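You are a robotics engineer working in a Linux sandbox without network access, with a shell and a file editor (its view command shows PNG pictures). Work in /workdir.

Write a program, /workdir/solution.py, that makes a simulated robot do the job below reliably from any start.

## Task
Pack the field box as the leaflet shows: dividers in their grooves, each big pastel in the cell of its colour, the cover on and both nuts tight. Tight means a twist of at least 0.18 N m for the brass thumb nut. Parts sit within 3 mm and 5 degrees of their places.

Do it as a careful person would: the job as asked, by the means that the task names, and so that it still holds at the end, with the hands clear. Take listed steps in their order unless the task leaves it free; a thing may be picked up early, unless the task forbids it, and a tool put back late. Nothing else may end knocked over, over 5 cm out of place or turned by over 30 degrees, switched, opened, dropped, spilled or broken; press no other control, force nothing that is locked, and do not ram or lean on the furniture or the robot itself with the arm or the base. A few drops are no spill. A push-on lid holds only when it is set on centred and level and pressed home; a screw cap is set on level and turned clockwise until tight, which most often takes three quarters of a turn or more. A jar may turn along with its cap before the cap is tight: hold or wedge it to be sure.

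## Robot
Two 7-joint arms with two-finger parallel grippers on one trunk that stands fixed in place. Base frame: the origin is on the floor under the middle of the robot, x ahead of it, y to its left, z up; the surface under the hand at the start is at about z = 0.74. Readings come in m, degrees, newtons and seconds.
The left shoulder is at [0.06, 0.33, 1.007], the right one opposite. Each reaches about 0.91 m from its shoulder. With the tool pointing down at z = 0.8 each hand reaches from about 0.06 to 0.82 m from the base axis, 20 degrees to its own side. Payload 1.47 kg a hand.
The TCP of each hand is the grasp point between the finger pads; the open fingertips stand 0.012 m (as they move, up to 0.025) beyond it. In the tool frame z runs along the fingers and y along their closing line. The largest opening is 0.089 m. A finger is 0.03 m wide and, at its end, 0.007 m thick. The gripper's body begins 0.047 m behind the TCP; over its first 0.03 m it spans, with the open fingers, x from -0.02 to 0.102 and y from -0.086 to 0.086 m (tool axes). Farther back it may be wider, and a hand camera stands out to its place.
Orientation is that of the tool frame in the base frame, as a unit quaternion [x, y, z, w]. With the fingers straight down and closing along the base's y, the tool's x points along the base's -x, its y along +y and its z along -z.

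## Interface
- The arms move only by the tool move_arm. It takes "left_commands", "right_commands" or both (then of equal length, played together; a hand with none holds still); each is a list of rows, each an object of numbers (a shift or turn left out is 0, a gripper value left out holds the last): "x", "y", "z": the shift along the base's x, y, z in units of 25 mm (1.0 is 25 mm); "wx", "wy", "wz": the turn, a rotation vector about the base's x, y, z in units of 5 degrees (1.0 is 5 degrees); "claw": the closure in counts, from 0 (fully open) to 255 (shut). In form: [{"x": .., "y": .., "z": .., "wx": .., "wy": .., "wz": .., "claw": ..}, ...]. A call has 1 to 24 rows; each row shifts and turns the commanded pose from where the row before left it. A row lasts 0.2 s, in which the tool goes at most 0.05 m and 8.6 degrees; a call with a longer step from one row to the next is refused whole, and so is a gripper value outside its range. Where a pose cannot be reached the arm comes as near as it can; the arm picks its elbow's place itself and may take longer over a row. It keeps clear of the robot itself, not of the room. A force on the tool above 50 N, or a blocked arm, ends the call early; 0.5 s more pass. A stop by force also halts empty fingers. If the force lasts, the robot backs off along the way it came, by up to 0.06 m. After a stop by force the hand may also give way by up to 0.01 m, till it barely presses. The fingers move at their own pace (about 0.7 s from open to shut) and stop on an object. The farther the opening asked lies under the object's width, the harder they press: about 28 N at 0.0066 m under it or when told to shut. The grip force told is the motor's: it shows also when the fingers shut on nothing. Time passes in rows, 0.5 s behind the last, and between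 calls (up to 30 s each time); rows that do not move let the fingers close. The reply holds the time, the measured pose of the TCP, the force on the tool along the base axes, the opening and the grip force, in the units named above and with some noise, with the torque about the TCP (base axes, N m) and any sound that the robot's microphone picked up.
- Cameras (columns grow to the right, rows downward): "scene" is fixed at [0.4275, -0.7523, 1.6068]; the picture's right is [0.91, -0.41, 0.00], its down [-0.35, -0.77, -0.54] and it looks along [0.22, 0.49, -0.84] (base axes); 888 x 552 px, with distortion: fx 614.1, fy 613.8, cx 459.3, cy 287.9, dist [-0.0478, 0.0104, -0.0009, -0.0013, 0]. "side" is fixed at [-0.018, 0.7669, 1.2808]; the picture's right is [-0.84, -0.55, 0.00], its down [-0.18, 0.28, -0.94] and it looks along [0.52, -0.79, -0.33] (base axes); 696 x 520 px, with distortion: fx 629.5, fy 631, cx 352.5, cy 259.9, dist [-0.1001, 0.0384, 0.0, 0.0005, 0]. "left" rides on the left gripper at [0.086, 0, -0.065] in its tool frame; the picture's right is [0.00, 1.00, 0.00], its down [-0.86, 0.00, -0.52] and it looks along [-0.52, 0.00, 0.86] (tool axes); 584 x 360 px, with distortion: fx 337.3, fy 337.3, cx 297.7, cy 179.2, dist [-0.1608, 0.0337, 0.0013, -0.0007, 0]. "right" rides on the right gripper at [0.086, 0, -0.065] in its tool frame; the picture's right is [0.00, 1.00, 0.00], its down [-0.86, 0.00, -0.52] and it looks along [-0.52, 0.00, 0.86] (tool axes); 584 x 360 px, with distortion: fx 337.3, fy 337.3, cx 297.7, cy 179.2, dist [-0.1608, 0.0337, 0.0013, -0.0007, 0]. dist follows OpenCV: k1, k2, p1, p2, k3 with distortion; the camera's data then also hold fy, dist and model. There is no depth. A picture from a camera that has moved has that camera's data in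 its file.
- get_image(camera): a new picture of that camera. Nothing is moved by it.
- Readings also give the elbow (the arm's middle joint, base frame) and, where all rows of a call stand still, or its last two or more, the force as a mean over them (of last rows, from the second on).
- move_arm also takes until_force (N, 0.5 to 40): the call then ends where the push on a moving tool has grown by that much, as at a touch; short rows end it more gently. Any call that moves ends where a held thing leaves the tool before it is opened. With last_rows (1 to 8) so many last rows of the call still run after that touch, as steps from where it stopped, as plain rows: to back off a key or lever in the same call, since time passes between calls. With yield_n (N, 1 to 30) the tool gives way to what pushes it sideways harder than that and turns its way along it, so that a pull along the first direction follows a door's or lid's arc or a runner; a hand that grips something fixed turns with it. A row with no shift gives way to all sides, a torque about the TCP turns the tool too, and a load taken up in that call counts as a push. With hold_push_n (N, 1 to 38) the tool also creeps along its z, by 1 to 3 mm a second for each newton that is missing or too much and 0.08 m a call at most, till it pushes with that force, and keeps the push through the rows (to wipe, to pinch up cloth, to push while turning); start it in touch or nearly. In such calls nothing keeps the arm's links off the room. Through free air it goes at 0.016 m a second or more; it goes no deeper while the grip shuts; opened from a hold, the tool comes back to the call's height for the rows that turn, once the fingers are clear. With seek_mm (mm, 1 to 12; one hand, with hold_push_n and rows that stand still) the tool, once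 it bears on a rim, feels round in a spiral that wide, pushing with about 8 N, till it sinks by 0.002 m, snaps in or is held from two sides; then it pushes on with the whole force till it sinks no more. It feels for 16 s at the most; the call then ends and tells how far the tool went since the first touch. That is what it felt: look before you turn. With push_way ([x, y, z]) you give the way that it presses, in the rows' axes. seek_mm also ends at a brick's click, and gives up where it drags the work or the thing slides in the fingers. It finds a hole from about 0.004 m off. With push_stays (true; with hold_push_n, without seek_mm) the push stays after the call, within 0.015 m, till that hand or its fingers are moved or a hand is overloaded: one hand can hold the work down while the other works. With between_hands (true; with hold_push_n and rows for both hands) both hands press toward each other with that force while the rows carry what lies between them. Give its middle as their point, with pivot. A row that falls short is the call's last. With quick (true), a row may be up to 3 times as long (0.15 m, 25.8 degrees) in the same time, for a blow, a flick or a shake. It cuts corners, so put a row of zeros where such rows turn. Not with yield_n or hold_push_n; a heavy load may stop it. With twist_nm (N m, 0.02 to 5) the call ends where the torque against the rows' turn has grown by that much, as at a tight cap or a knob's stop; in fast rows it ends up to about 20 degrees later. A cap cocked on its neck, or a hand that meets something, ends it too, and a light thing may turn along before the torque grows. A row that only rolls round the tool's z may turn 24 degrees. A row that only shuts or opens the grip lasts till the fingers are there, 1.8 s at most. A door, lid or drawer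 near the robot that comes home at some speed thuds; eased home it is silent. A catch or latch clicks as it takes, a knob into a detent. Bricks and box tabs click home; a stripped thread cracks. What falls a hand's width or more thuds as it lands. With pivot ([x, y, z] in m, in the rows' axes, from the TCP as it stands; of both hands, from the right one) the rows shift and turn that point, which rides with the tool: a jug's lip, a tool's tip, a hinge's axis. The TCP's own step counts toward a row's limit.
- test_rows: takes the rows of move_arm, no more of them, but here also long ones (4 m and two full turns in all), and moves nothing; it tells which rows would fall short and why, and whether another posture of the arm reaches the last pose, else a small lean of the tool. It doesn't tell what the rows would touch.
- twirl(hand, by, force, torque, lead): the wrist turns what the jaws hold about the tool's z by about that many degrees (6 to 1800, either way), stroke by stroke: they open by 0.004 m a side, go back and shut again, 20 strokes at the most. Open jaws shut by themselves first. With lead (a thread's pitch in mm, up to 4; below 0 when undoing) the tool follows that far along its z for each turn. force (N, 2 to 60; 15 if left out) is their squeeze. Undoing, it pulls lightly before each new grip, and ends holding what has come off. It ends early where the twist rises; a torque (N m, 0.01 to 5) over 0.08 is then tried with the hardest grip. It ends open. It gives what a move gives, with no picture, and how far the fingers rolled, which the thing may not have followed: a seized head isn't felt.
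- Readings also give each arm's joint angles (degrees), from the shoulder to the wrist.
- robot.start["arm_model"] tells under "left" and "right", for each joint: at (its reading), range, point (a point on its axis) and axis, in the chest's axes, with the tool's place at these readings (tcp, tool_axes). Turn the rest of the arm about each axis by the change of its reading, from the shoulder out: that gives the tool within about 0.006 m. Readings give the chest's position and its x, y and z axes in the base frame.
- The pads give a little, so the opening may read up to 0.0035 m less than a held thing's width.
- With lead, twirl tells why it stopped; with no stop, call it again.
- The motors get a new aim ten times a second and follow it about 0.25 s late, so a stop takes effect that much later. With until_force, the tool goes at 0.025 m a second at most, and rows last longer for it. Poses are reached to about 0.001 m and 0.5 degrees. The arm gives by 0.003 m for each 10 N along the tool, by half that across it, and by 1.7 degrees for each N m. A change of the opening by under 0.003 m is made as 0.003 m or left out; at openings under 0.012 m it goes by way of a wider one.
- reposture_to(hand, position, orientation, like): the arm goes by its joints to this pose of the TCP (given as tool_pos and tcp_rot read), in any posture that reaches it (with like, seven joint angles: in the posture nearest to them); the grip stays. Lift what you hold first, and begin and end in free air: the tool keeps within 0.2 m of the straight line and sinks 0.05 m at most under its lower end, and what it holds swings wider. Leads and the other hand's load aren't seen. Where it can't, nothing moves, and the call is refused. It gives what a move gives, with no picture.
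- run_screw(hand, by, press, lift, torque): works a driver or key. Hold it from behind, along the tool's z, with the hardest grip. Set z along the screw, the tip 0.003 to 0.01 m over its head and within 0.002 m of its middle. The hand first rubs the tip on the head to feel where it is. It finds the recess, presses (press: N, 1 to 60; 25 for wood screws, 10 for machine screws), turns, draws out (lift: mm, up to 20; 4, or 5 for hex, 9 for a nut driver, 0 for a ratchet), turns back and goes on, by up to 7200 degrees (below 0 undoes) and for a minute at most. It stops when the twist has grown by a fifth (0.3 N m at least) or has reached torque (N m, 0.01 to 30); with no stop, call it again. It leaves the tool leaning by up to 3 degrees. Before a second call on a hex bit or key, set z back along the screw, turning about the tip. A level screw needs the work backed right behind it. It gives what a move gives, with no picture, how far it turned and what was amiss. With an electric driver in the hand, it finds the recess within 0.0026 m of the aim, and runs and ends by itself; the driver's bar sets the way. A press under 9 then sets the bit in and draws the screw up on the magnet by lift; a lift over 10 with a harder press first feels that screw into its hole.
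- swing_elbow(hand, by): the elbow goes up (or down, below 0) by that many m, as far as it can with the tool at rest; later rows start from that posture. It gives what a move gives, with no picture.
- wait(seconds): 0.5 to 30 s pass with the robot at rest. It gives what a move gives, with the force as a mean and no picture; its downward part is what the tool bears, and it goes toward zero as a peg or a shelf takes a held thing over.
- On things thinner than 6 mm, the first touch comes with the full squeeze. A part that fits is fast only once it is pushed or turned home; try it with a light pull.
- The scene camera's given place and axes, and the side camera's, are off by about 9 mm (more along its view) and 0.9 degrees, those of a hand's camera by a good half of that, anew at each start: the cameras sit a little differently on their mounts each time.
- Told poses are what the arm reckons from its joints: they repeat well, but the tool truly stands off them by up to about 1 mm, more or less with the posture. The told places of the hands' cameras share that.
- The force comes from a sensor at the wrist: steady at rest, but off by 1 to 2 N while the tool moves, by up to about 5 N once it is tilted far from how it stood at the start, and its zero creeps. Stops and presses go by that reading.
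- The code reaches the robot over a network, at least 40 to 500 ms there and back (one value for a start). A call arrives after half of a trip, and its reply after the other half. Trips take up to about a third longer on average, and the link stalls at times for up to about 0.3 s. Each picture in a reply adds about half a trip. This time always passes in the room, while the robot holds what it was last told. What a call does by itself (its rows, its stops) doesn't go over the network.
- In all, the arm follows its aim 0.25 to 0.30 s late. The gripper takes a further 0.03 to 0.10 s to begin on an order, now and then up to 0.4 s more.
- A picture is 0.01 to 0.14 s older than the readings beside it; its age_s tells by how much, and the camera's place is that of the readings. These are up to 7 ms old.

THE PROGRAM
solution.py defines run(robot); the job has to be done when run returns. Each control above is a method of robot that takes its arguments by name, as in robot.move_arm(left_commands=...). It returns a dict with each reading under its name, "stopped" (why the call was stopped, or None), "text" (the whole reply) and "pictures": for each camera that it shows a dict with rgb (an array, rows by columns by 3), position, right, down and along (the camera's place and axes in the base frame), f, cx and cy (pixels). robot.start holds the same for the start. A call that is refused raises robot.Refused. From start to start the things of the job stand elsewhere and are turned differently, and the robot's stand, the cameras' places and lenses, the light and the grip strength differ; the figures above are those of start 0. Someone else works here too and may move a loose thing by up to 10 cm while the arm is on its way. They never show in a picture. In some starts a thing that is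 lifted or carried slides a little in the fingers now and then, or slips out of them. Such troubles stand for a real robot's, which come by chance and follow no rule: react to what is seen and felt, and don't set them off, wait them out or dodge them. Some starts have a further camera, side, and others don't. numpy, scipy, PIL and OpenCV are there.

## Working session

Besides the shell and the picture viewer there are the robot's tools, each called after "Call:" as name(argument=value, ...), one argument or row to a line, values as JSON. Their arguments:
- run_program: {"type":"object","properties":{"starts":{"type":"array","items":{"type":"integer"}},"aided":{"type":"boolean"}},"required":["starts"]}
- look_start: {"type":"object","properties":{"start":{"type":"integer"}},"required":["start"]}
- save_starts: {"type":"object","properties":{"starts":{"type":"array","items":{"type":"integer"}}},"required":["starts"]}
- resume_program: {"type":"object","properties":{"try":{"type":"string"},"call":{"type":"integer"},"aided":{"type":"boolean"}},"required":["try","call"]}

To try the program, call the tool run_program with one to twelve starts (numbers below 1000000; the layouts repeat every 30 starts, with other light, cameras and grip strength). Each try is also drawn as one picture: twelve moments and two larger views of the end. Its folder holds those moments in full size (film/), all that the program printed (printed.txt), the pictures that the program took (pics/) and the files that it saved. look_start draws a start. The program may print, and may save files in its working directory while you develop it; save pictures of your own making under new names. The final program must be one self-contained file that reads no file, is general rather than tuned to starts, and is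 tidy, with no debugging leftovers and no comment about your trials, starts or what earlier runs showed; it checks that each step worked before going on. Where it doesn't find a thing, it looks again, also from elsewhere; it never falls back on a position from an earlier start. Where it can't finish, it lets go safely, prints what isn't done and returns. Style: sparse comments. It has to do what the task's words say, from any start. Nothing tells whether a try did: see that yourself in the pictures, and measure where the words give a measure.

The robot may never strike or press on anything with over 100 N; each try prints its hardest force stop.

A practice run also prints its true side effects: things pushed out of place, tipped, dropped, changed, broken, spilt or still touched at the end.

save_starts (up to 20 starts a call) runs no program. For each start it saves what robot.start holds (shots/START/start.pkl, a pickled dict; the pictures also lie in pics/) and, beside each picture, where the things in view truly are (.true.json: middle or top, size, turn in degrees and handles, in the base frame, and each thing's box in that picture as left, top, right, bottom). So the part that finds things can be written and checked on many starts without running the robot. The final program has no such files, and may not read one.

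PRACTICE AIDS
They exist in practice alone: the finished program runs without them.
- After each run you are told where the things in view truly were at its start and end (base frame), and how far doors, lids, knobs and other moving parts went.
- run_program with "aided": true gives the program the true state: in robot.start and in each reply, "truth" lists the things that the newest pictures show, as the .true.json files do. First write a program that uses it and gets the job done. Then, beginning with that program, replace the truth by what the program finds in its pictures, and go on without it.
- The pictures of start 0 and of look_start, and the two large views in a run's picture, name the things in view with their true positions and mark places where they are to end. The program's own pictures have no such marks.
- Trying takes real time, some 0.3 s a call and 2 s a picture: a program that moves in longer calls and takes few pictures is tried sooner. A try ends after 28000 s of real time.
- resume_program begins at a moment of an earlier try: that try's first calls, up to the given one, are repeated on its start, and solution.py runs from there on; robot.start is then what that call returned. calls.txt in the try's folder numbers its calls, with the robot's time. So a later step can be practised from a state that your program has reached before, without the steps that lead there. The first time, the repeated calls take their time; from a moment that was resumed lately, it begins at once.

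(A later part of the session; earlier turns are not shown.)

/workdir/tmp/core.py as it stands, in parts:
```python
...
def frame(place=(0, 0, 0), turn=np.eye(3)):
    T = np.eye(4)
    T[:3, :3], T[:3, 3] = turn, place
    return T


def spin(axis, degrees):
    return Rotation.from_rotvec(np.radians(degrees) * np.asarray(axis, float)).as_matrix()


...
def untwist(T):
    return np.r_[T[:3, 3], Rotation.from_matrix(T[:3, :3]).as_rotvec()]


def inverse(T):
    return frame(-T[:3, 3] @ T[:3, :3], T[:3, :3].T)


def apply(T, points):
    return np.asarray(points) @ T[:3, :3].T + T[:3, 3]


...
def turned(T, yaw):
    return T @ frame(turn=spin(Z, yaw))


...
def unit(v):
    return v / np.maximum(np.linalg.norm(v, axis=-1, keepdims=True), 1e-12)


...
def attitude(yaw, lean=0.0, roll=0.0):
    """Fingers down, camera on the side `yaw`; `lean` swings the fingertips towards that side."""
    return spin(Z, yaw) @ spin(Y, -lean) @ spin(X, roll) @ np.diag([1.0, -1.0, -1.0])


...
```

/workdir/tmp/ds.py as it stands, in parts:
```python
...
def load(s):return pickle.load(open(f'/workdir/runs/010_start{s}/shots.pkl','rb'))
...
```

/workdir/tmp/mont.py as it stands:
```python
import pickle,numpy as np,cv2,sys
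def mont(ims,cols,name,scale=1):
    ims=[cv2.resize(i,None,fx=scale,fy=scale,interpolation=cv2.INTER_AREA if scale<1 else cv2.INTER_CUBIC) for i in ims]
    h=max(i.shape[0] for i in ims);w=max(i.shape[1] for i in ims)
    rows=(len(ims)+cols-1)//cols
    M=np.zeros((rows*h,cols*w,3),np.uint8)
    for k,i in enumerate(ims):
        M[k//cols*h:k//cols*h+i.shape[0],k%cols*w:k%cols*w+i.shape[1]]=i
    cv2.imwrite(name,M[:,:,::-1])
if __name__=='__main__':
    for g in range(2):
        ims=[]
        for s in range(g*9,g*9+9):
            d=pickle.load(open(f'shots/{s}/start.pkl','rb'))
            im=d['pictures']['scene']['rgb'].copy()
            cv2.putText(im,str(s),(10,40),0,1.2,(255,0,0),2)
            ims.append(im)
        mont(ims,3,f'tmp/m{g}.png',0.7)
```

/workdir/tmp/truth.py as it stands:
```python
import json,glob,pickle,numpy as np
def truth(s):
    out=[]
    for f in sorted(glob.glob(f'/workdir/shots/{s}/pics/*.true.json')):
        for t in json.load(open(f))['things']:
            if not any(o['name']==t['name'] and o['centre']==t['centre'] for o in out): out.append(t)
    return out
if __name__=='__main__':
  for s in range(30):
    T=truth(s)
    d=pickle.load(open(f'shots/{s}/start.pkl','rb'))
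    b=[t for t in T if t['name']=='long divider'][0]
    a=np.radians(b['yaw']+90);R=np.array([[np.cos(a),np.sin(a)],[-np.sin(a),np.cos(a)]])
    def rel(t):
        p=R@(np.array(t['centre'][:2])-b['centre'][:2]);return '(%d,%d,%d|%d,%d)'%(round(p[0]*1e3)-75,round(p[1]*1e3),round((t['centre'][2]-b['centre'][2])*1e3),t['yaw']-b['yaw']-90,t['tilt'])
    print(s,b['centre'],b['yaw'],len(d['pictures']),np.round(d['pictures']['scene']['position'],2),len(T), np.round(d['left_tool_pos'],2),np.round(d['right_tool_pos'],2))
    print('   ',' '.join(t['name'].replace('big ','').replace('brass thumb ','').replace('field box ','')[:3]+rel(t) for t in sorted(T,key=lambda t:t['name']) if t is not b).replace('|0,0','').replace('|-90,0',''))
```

Call:
resume_program(
  try="015_start1",
  call=410,
  aided=true,
)

```text
start 1: the program ran to its end; ended at 844 s after 89 calls; force stops 0; side effects: none; picture: runs/018_start1/film.png
truly, at the start (base frame, m): long divider middle [0.598, -0.2, 0.763], turned -90.0 degrees; short divider middle [0.613, 0.06, 0.763], turned -90.0 degrees; short divider middle [0.555, 0.06, 0.763], turned -90.0 degrees; short divider middle [0.568, -0.46, 0.763], turned -90.0 degrees; big yellow pastel middle [0.519, -0.53, 0.761], turned -41.0 degrees; big orange pastel middle [0.768, -0.541, 0.761], turned 0.0 degrees; big red pastel middle [0.668, -0.37, 0.761], turned 0.0 degrees; big brown pastel middle [0.768, -0.427, 0.761], turned 0.0 degrees; big green pastel middle [0.524, -0.412, 0.761], turned 75.0 degrees; big teal pastel middle [0.768, -0.37, 0.761], turned 0.0 degrees; big blue pastel middle [0.768, -0.484, 0.761], turned 0.0 degrees; big purple pastel middle [0.626, -0.432, 0.761], turned 69.0 degrees; field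 box cover middle [0.741, 0.055, 0.767], turned -90.0 degrees; brass thumb nut middle [0.482, -0.227, 0.747], turned 104.0 degrees; brass thumb nut middle [0.498, -0.055, 0.747], turned 49.0 degrees
truly, at the end (base frame, m): long divider middle [0.731, -0.201, 0.771], turned 90.0 degrees; short divider middle [0.731, -0.157, 0.771], turned -180.0 degrees; short divider middle [0.731, -0.245, 0.771], turned -180.0 degrees; short divider middle [0.731, -0.201, 0.771], turned 0.0 degrees; big yellow pastel middle [0.694, -0.135, 0.769], turned -1.0 degrees; big orange pastel middle [0.695, -0.179, 0.769], turned 0.0 degrees; big red pastel middle [0.692, -0.222, 0.769], turned 0.0 degrees; big brown pastel middle [0.695, -0.269, 0.77], turned 0.0 degrees; big green pastel middle [0.767, -0.135, 0.769], turned -1.0 degrees; big teal pastel middle [0.765, -0.18, 0.769], turned -2.0 degrees; big blue pastel middle [0.765, -0.224, 0.769], turned -1.0 degrees; big purple pastel middle [0.767, -0.267, 0.769], turned 0.0 degrees; field box cover middle [0.741, 0.055, 0.767], turned -90.0 degrees; brass thumb nut middle [0.482, -0.227, 0.747], turned 104.0 degrees; brass thumb nut middle [0.498, -0.055, 0.747], turned 49.0 degrees; walnut field box middle [0.731, -0.201, 0.777], turned -90.0 degrees
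Not done: ['cover', 'nut', 'nut']
```

```bash
cd /workdir && cut -c1-260 runs/018_start1/log.txt | grep -v "view [0-9]\|^   box"
```

```text
  in place green pastel True [0.4 -1.7 0.2|-0.0 0.0 -2.7] 0.58  OFF(0.0 -2.0 0.0 y-2) ERR(-0.1 0.5 -0.1 y-0.6 tilt30)
    417 feel [764.3 -134.1 801.4|-0.2 -35.0 0.1] e [0.1 0.7 3.6] [-0.2 -0.   0. ] F [0.9, -0.5, 0.5] T [0.07, 0.06, 0.04] w 24.5 TOUCH 
depth -1.3884284580172324 lowest 772.0934335409834
    418 grip 0.0 -> 19.5 25.7
    weigh -0.6 831.5
lifted 35 0.0192 -0.6
[{'name': 'big green pastel', 'centre': [0.767, -0.136, 0.799], 'size': [0.06, 0.023, 0.02], 'yaw': -1.0, 'tilt': 29, 'foot_top_z': [0.785, 0.814]}]
    422 feel [765.1 -134.5 801.7|-0.2 -35.0 0.1] e [0.5 0.1 0.2] [0.1 0.  0. ] F [0.3, -0.4, 0.2] T [0.05, 0.07, 0.04] w 19.2  
    423 grip 24.0 -> 23.9 0.1
  in place teal pastel True [0.4 -0.8 0.6|-0.0 0.0 -2.6] 0.52  OFF(-2.0 0.0 0.0 y-2) ERR(2.2 -0.3 0.3 y-0.6 tilt0)
    432 feel [769.4 -178.3 801.1|0.0 -25.0 -0.0] e [-0.3  0.2  3.1] [ 0.  0. -0.] F [0.4, -0.2, 0.6] T [0.05, 0.05, 0.02] w 23.9 TOUCH 
depth -1.8854444085684152 lowest 771.8559325562032
    433 grip 0.0 -> 19.5 26.1
    weigh -0.5 831.3
lifted 25 0.0195 -0.5
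[{'name': 'big teal pastel', 'centre': [0.765, -0.179, 0.799], 'size': [0.059, 0.022, 0.02], 'yaw': -2.0, 'tilt': 2, 'foot_top_z': [0.789, 0.81]}]
    437 feel [769.7 -178.9 801.0|0.0 -25.0 0.0] e [ 0.  -0.4 -0.2] [0. 0. 0.] F [0.7, -0.2, 0.5] T [0.05, 0.06, 0.02] w 19.5  
    438 grip 24.0 -> 23.9 0.1
  in place yellow pastel True [-0.4 0.2 0.3|0.0 0.0 -1.2] 0.60  OFF(-1.0 0.0 0.0 y-1) ERR(0.3 0.3 0.0 y-0.2 tilt0)
    447 feel [691.9 -134.4 800.9|0.0 -34.9 -0.2] e [-0.5  0.4  3.1] [ 0.2  0.1 -0.2] F [1.0, -0.6, 0.4] T [0.08, 0.09, 0.05] w 23.6 TOUCH 
depth -1.8981142393080797 lowest 771.5890988940338
    448 grip 0.0 -> 20.5 26.0
    weigh -0.5 831.5
lifted 35 0.0205 -0.5
[{'name': 'big yellow pastel', 'centre': [0.694, -0.135, 0.799], 'size': [0.06, 0.023, 0.02], 'yaw': -1.0, 'tilt': 0, 'foot_top_z': [0.789, 0.81]}]
    452 feel [692.2 -134.2 801.2|0.1 -34.9 -0.1] e [-0.1  0.6  0.2] [0. 0. 0.] F [0.7, -0.7, -0.8] T [0.09, 0.04, 0.06] w 20.5  
    453 grip 24.0 -> 23.9 0.1
  in place orange pastel True [-0.3 -1.6 0.2|0.0 -0.0 0.2] 0.74  OFF(0.0 -1.0 0.0 y0) ERR(-0.4 -0.3 -0.4 y0.2 tilt0)
    462 feel [687.7 -177.8 799.3|0.3 -44.9 0.2] e [0.1 0.9 2.5] [0.1 0.1 0.3] F [1.0, -0.7, 0.2] T [0.08, 0.05, 0.08] w 23.6 TOUCH 
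depth -2.4642676914354844 lowest 770.8115620761262
    463 grip 0.0 -> 20.8 26.4
    weigh -0.9 829.1
lifted 45 0.0208 -0.9
[{'name': 'big orange pastel', 'centre': [0.695, -0.179, 0.799], 'size': [0.06, 0.023, 0.02], 'yaw': 0.0, 'tilt': 0, 'foot_top_z': [0.789, 0.81]}]
    467 feel [687.6 -178.2 799.9|0.3 -44.9 0.2] e [0.  0.2 0.6] [0. 0. 0.] F [0.9, -0.7, -0.7] T [0.08, 0.04, 0.09] w 20.8  
    468 grip 24.0 -> 24.5 0.1
  in place red pastel True [-2.0 1.6 0.4|0.0 0.0 -0.9] 0.62  OFF(-2.0 2.0 0.0 y0) ERR(0.2 -0.1 0.5 y-0.9 tilt0)
    477 feel [703.2 -221.9 801.5|0.1 -14.9 0.1] e [0.1 0.7 3.6] [0.1 0.1 0.1] F [0.1, -0.6, 0.8] T [0.08, 0.03, 0.03] w 23.6 TOUCH 
depth -1.4454237985062068 lowest 773.2134247317092
    478 grip 0.0 -> 19.2 25.3
    weigh -0.4 831.8
lifted 15 0.0192 -0.4
[{'name': 'big red pastel', 'centre': [0.692, -0.222, 0.8], 'size': [0.06, 0.022, 0.02], 'yaw': 0.0, 'tilt': 2, 'foot_top_z': [0.789, 0.81]}]
    482 feel [703.3 -222.1 801.9|0.1 -14.9 0.1] e [ 0.6 -0.5  0.5] [0. 0. 0.] F [0.1, -0.4, -0.2] T [0.06, 0.01, 0.02] w 19.2  
    483 grip 24.0 -> 23.6 0.1
  in place blue pastel True [-1.8 -1.0 -0.1|-0.0 -0.0 -1.5] 0.62  OFF(-2.0 -1.0 0.0 y-1) ERR(-0.0 0.4 -0.3 y-0.4 tilt27)
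    492 feel [764.3 -222.5 800.2|0.0 -35.2 0.0] e [-0.2  0.1  2.3] [ 0.  -0.2 -0. ] F [0.8, -0.5, 0.4] T [0.09, 0.06, 0.05] w 23.6 TOUCH 
depth -2.689320845258303 lowest 770.8988188316542
    493 grip 14.0 -> 20.8 19.7
    weigh -0.7 830.7
lifted 35 0.0208 -0.7
[{'name': 'big blue pastel', 'centre': [0.765, -0.224, 0.8], 'size': [0.06, 0.023, 0.02], 'yaw': -1.0, 'tilt': 27, 'foot_top_z': [0.786, 0.814]}]
    497 feel [764.4 -222.7 800.3|0.0 -35.3 0.0] e [0.1 0.4 0. ] [0. 0. 0.] F [0.4, -0.4, 0.3] T [0.08, 0.07, 0.05] w 20.8  
    498 grip 24.0 -> 23.6 0.1
END t=844 cpu=2 ['cover', 'nut', 'nut']
```

```bash
cd /workdir && cat tmp/ds.py; ls tmp | tr '\n' ' '; ls runs/010_start2; python - <<'EOF'
import pickle,numpy as np
d=pickle.load(open('shots/0/start.pkl','rb'))
m=d['arm_model']['left']
print(m if not isinstance(m,dict) else {k:v for k,v in m.items()})
EOF
python tmp/truth.py | grep -v "^   " | cut -c1-60 | awk '{printf "%s | ", $0} END {print ""}'
```

```text
import pickle,glob,sys,cv2,numpy as np
sys.path.insert(0,'/workdir/tmp')
from mont import mont
STARTS=[2, 3, 9, 12, 14, 16, 17, 22, 23, 25, 28, 6]
def load(s):return pickle.load(open(f'/workdir/runs/010_start{s}/shots.pkl','rb'))
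def lab(im,t):return cv2.putText(np.ascontiguousarray(im).copy(),str(t),(5,18),0,.6,(255,0,0),2)
from core import *
def views(s,tag=None,mount=MOUNT):
    return [View(x['pic'],x['read']['right_gripper_width'],mount) for x in load(s)['shots'] if tag is None or x['tag']==tag]
def true_box(s):
    ld=[t for t in load(s)['truth'] if t['name']=='long divider'][0]['centre'];return frame([ld[0]+.133,ld[1],.785])
def draw(v,items,scale=2,crop=None,gam=.7,blocks=False):
    im=cv2.resize((255*(v.rgb/255)**gam).astype(np.uint8),None,fx=scale,fy=scale,interpolation=cv2.INTER_CUBIC)
    for shape,T,*c in items:
        p,h,_=shape.seen_from(apply(inverse(T),v.camera[:3,3]));ok=v.shows(apply(T,p),margin=0)
        for a,b in zip(v.project(apply(T,(p-h*.5)[ok])),v.project(apply(T,(p+h*.5)[ok]))):
            cv2.line(im,tuple(np.int32(((a+.5)*scale-.5)*16)),tuple(np.int32(((b+.5)*scale-.5)*16)),c[0] if c else (0,255,0),1,cv2.LINE_AA,4)
    if blocks:
        for b in hand_blocks(v.width):
            C=np.array([[b[i,0],b[j,1],b[k,2]] for i in (0,1) for j in (0,1) for k in (0,1)]);
            for i in range(8):
                for d in (1,2,4):
                    if not i&d:cv2.polylines(im,[np.int32(((v.project(apply(v.tool,np.linspace(C[i],C[i+d],8)))+.5)*scale-.5)*16)],False,(255,0,255),1,cv2.LINE_AA,4)
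    if crop is not None:
        u,w=np.int32(v.project(np.array(crop[0]))*scale);r=crop[1]*scale;im=cv2.copyMakeBorder(im,r,r,r,r,0);u=np.clip(u,0,im.shape[1]-2*r);w=np.clip(w,0,im.shape[0]-2*r);im=im[w:w+2*r,u:u+2*r]
    return im
def fmt(T):
    v=untwist(T);return '[%s | %s]'%(' '.join('%.2f'%x for x in v[:3]*1e3),' '.join('%.2f'%x for x in np.degrees(v[3:])))
def fit_dims(make,dims,groups,prior,reach=3,its=4,verbose=True,**opt):
    """groups: list of [views, T]; T in base, or ('tool',H)"""
    names=list(dims);x=np.array([dims[n] for n in names],float);G0=[g[1] for g in groups]
    for it in range(its):
        S=make(**dict(zip(names,x)));D=[(make(**dict(zip(names,x+1e-3*np.eye(len(x))[i]))).points-S.points)/1e-3 for i in range(len(x))]
        key={tuple(p):i for i,p in enumerate(S.points)}
        R=[];O=[];W=[];n=len(groups)
        for gi,g in enumerate(groups):
            for v in g[0]:
                T=v.tool@g[1] if len(g)>2 else g[1]
                p,sl,o,w=v.edges(S,T,reach,**opt);idx=[key[tuple(q)] for q in p]
                r=np.zeros((len(p),len(x)+6*n));r[:,:len(x)]=np.array([np.sum(d[idx]*sl,1) for d in D]).T;r[:,len(x)+6*gi:len(x)+6*gi+6]=motion_rows(p,sl)
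                R.append(r);O.append(o);W.append(w)
        R,O,W=map(np.concatenate,(R,O,W))
        st=solve(R,O,W,np.r_[np.zeros(len(x)),np.concatenate([untwist(inverse(a)@g[1]) for a,g in zip(G0,groups)])],np.r_[np.ones(len(x)),np.tile(prior,n)],max(.5,reach*.3-it*.2))
        x+=st[:len(x)]
        for gi,g in enumerate(groups):g[1]=g[1]@twist(st[len(x)+6*gi:len(x)+6*gi+6])
    if verbose:print({k:round(v,2) for k,v in zip(names,x)},np.median(abs(O-R@st)))
    return dict(zip(names,x))
def calviews(s):
    M=pickle.load(open('/workdir/tmp/cal.pkl','rb'));V=views(s,None,M[s][0]);b=M[s][1][:3,3];rng=np.random.default_rng(0)
    P=np.c_[b[0]+rng.uniform(-.2,-.16,200),b[1]+rng.uniform(0,.15,200),np.full(200,.751)]
    wb=np.median(np.concatenate([sample(v.image,v.project(P[v.shows(P)])) for v in V[1:3]]),0)
    for v in V:v.white=wb
    return V,M[s][1],M[s][1][:3,3]-true_box(s)[:3,3]+[0,0,.0012]
a.png b.png ba.py base0.py base1.py build.sh cal.pkl collect.py core.py dev.py ds.py e1.py ed.py geo.py he0.pkl m0.png m1.png m2.py meas.py mont.py rec.py show.py t1.py t10.py t11.py t12.py t13.py t14.py t2.py t20.py t21.py t22.py t3.py t4.py t5.py t6.py t7.py t8.py t9.py truth.py x_pinch.py calls.txt
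film
film.png
pics
printed.txt
shots.pkl
solution.py
{'at': [25.04, 2.92, 10.47, 108.23, -0.56, 68.91, -144.28], 'range': [[-175.0, 175.0], [-116.0, 118.0], [-175.0, 175.0], [-3.0, 181.0], [-175.0, 175.0], [-95.0, 178.0], [-175.0, 175.0]], 'point': [[0.06, 0.33, 0.0], [0.06, 0.33, 0.0], [0.0735, 0.3237, 0.2926], [0.1162, 0.2932, 0.29], [0.3988, 0.0911, 0.239], [0.3988, 0.0911, 0.239], [0.4605, 0.0467, 0.142]], 'axis': [[0.0, 0.0, -1.0], [0.4233, 0.906, 0.0], [-0.0461, 0.0215, -0.9987], [0.5806, 0.8141, -0.0092], [-0.7577, 0.5445, 0.3599], [0.5835, 0.8121, -0.0002], [0.0001, 0.0001, 1.0]], 'slides': [False, False, False, False, False, False, False], 'tcp': [0.4605, 0.0467, -0.0078], 'tool_axes': [[-1.0, -0.0004, 0.0001], [-0.0004, 1.0, -0.0001], [-0.0001, -0.0001, -1.0]]}
0 [0.598, -0.2, 0.763] -90.0 4 [ 0.43 -0.75  1.61] 16 [0.46  | 1 [0.598, -0.2, 0.763] -90.0 4 [0.67 0.81 1.69] 15 [0.39 0.0 | 2 [0.598, -0.2, 0.763] -90.0 4 [ 0.44 -0.81  1.59] 16 [ 0.46 | 3 [0.598, -0.2, 0.763] -90.0 4 [ 0.43 -0.77  1.63] 16 [0.46  | 4 [0.598, -0.2, 0.763] -90.0 4 [0.76 0.53 1.49] 16 [ 0.46 -0 | 5 [0.598, -0.2, 0.763] -90.0 4 [0.62 0.35 1.65] 16 [0.46 0.0 | 6 [0.598, -0.2, 0.763] -90.0 4 [0.66 0.54 1.38] 16 [0.46 0.  | 7 [0.548, -0.25, 0.763] -90.0 4 [ 0.37 -0.82  1.68] 16 [ 0.3 | 8 [0.598, -0.2, 0.763] -90.0 4 [0.67 0.7  1.76] 16 [0.46 0.0 | 9 [0.598, -0.2, 0.763] -90.0 4 [0.78 0.5  1.49] 15 [ 0.46 -0 | 10 [0.548, -0.25, 0.763] -90.0 4 [ 0.66 -0.82  1.67] 16 [ 0. | 11 [0.598, -0.2, 0.763] -90.0 4 [0.75 0.41 1.61] 15 [0.46 0. | 12 [0.548, -0.2, 0.763] -90.0 4 [0.76 0.42 1.47] 16 [0.46 0. | 13 [0.598, -0.2, 0.763] -90.0 4 [ 0.42 -0.76  1.61] 16 [0.52 | 14 [0.598, -0.2, 0.763] -90.0 4 [0.68 0.4  1.58] 16 [ 0.46 - | 15 [0.598, -0.2, 0.763] -90.0 4 [ 0.72 -0.77  1.6 ] 16 [0.46 | 16 [0.598,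 -0.2, 0.763] -90.0 4 [0.69 0.84 1.73] 16 [0.52 0. | 17 [0.548, -0.3, 0.763] -90.0 4 [-0.17  0.32  1.7 ] 15 [ 0.4 | 18 [0.598, -0.25, 0.763] -90.0 4 [ 0.41 -0.85  1.62] 15 [ 0. | 19 [0.598, -0.2, 0.763] -90.0 4 [0.78 0.43 1.49] 16 [ 0.46 - | 20 [0.598, -0.2, 0.763] -90.0 4 [0.79 0.41 1.6 ] 15 [ 0.39 - | 21 [0.598, -0.2, 0.763] -90.0 4 [ 0.18 -0.74  1.53] 16 [0.46 | 22 [0.598, -0.2, 0.763] -90.0 4 [0.36 0.51 1.4 ] 16 [0.46 0. | 23 [0.548, -0.25, 0.763] -90.0 4 [0.68 0.65 1.81] 15 [ 0.39  | 24 [0.598, -0.2, 0.763] -90.0 4 [ 0.42 -0.78  1.61] 16 [0.46 | 25 [0.548, -0.25, 0.763] -90.0 4 [0.68 0.6  1.79] 15 [ 0.39  | 26 [0.598, -0.2, 0.763] -90.0 4 [ 0.44 -0.7   1.66] 16 [0.39 | 27 [0.598, -0.25, 0.763] -90.0 4 [0.66 0.26 1.64] 16 [ 0.39  | 28 [0.598, -0.2, 0.763] -90.0 4 [ 0.69 -0.75  1.67] 16 [0.46 | 29 [0.598, -0.2, 0.763] -90.0 4 [0.69 0.55 1.43] 16 [ 0.46 - | 
```

```bash
cd /workdir && cat > tmp/ik.py <<'EOF'
import pickle,numpy as np
from core import *
from scipy.optimize import least_squares
d=pickle.load(open('/workdir/shots/0/start.pkl','rb'))
def fk(side,q,all=False):
    m=d['arm_model'][side]; T=frame((0,0,1.0072)); pts=[]
    for p,a,q0,qi in zip(m['point'],m['axis'],m['at'],q):
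        pts.append(apply(T,p)); R=spin(unit(np.array(a)),qi-q0); T=T@frame(p-R@p,R)
    T=T@frame(m['tcp'],np.array(m['tool_axes']).T)
    return (T,np.array(pts)) if all else T
def ik(side,T,like):
    f=lambda q: np.r_[untwist(inverse(T)@fk(side,q))*[1000,1000,1000,200,200,200],(q-like)*.003]
    r=least_squares(f,like); return r.x,np.abs(r.fun[:6]).max()
if __name__=='__main__':
  for P in ((.55,-.05,.9),(.55,.05,.9),(.5,0,.9)):
    for h in (-90,-60,-45):
      out=[]
      for roll in (-90,0,90):
        T=turned(frame(P,attitude(h,90)),roll); q,e=ik('left',T,np.array([10,20,0,110,60,0,0.]))
        out.append((np.int32(q),round(e,2)))
      print(P,h,out,np.round(fk('left',q,True)[1][[3,5]],2).tolist())
EOF
cd tmp && python ik.py
```

```text
(0.55, -0.05, 0.9) -90 [(array([ -8,  41,  29, 109,  92,  66, -59], dtype=int32), np.float64(0.0)), (array([  -7,   40,   27,  109,   93,   67, -149], dtype=int32), np.float64(0.0)), (array([ -9,  41,  31, 109,  91,  65, 119], dtype=int32), np.float64(0.0))] [[0.29, 0.34, 1.2], [0.51, 0.2, 0.97]]
(0.55, -0.05, 0.9) -60 [(array([ 15,  26,  11, 128, 142,  66, -78], dtype=int32), np.float64(0.0)), (array([ 16,  52,   7, 117, -39, -77,   2], dtype=int32), np.float64(0.0)), (array([ 42,  56, -23, 113, -28, -88, -67], dtype=int32), np.float64(0.0))] [[0.27, 0.16, 1.13], [0.45, 0.18, 0.83]]
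(0.55, -0.05, 0.9) -45 [(array([ 27,  23,   6, 132, 167,  65, -87], dtype=int32), np.float64(0.0)), (array([ 27,  50,   5, 123, -13, -82,  -2], dtype=int32), np.float64(0.0)), (array([ 53,  53, -24, 122,  -5, -85, -69], dtype=int32), np.float64(0.0))] [[0.23, 0.13, 1.14], [0.39, 0.14, 0.83]]
(0.55, 0.05, 0.9) -90 [(array([-17,  37,  24, 114,  84,  76, -58], dtype=int32), np.float64(0.0)), (array([ -19,   38,   27,  114,   83,   74, -148], dtype=int32), np.float64(0.0)), (array([-14,  36,  21, 114,  86,  77, 120], dtype=int32), np.float64(0.0))] [[0.27, 0.36, 1.21], [0.51, 0.3, 0.97]]
(0.55, 0.05, 0.9) -60 [(array([  3,  21,   9, 136, 129,  72, -75], dtype=int32), np.float64(0.0)), (array([  11,   21,    1,  136,  130,   74, -163], dtype=int32), np.float64(0.0)), (array([ 33,  55, -26, 119, -39, -98, -68], dtype=int32), np.float64(0.0))] [[0.3, 0.2, 1.14], [0.45, 0.28, 0.83]]
(0.55, 0.05, 0.9) -45 [(array([ 14,  17,   5, 142, 153,  71, -82], dtype=int32), np.float64(0.0)), (array([ 15,  47,   3, 132, -27, -88,  -2], dtype=int32), np.float64(0.0)), (array([ 44,  53, -28, 129, -17, -96, -68], dtype=int32), np.float64(0.0))] [[0.26, 0.16, 1.14], [0.4, 0.24, 0.83]]
(0.5, 0, 0.9) -90 [(array([ -9,  31,  23, 123,  93,  74, -64], dtype=int32), np.float64(0.0)), (array([  -8,   31,   21,  123,   94,   75, -154], dtype=int32), np.float64(0.0)), (array([-12,  32,  26, 123,  93,  73, 115], dtype=int32), np.float64(0.0))] [[0.26, 0.35, 1.23], [0.47, 0.25, 0.97]]
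(0.5, 0, 0.9) -60 [(array([ 12,  17,  10, 142, 139,  72, -79], dtype=int32), np.float64(0.0)), (array([ 13,  48,   6, 131, -41, -86,  -3], dtype=int32), np.float64(0.0)), (array([ 42,  52, -23, 128, -31, -98, -73], dtype=int32), np.float64(0.0))] [[0.27, 0.17, 1.15], [0.4, 0.22, 0.83]]
(0.5, 0, 0.9) -45 [(array([ 22,  15,   8, 146, 164,  71, -87], dtype=int32), np.float64(0.0)), (array([ 25,  46,   5, 136, -15, -92,  -4], dtype=int32), np.float64(0.0)), (array([ 54,  50, -25, 135,  -6, -96, -71], dtype=int32), np.float64(0.0))] [[0.23, 0.13, 1.15], [0.34, 0.19, 0.83]]
```

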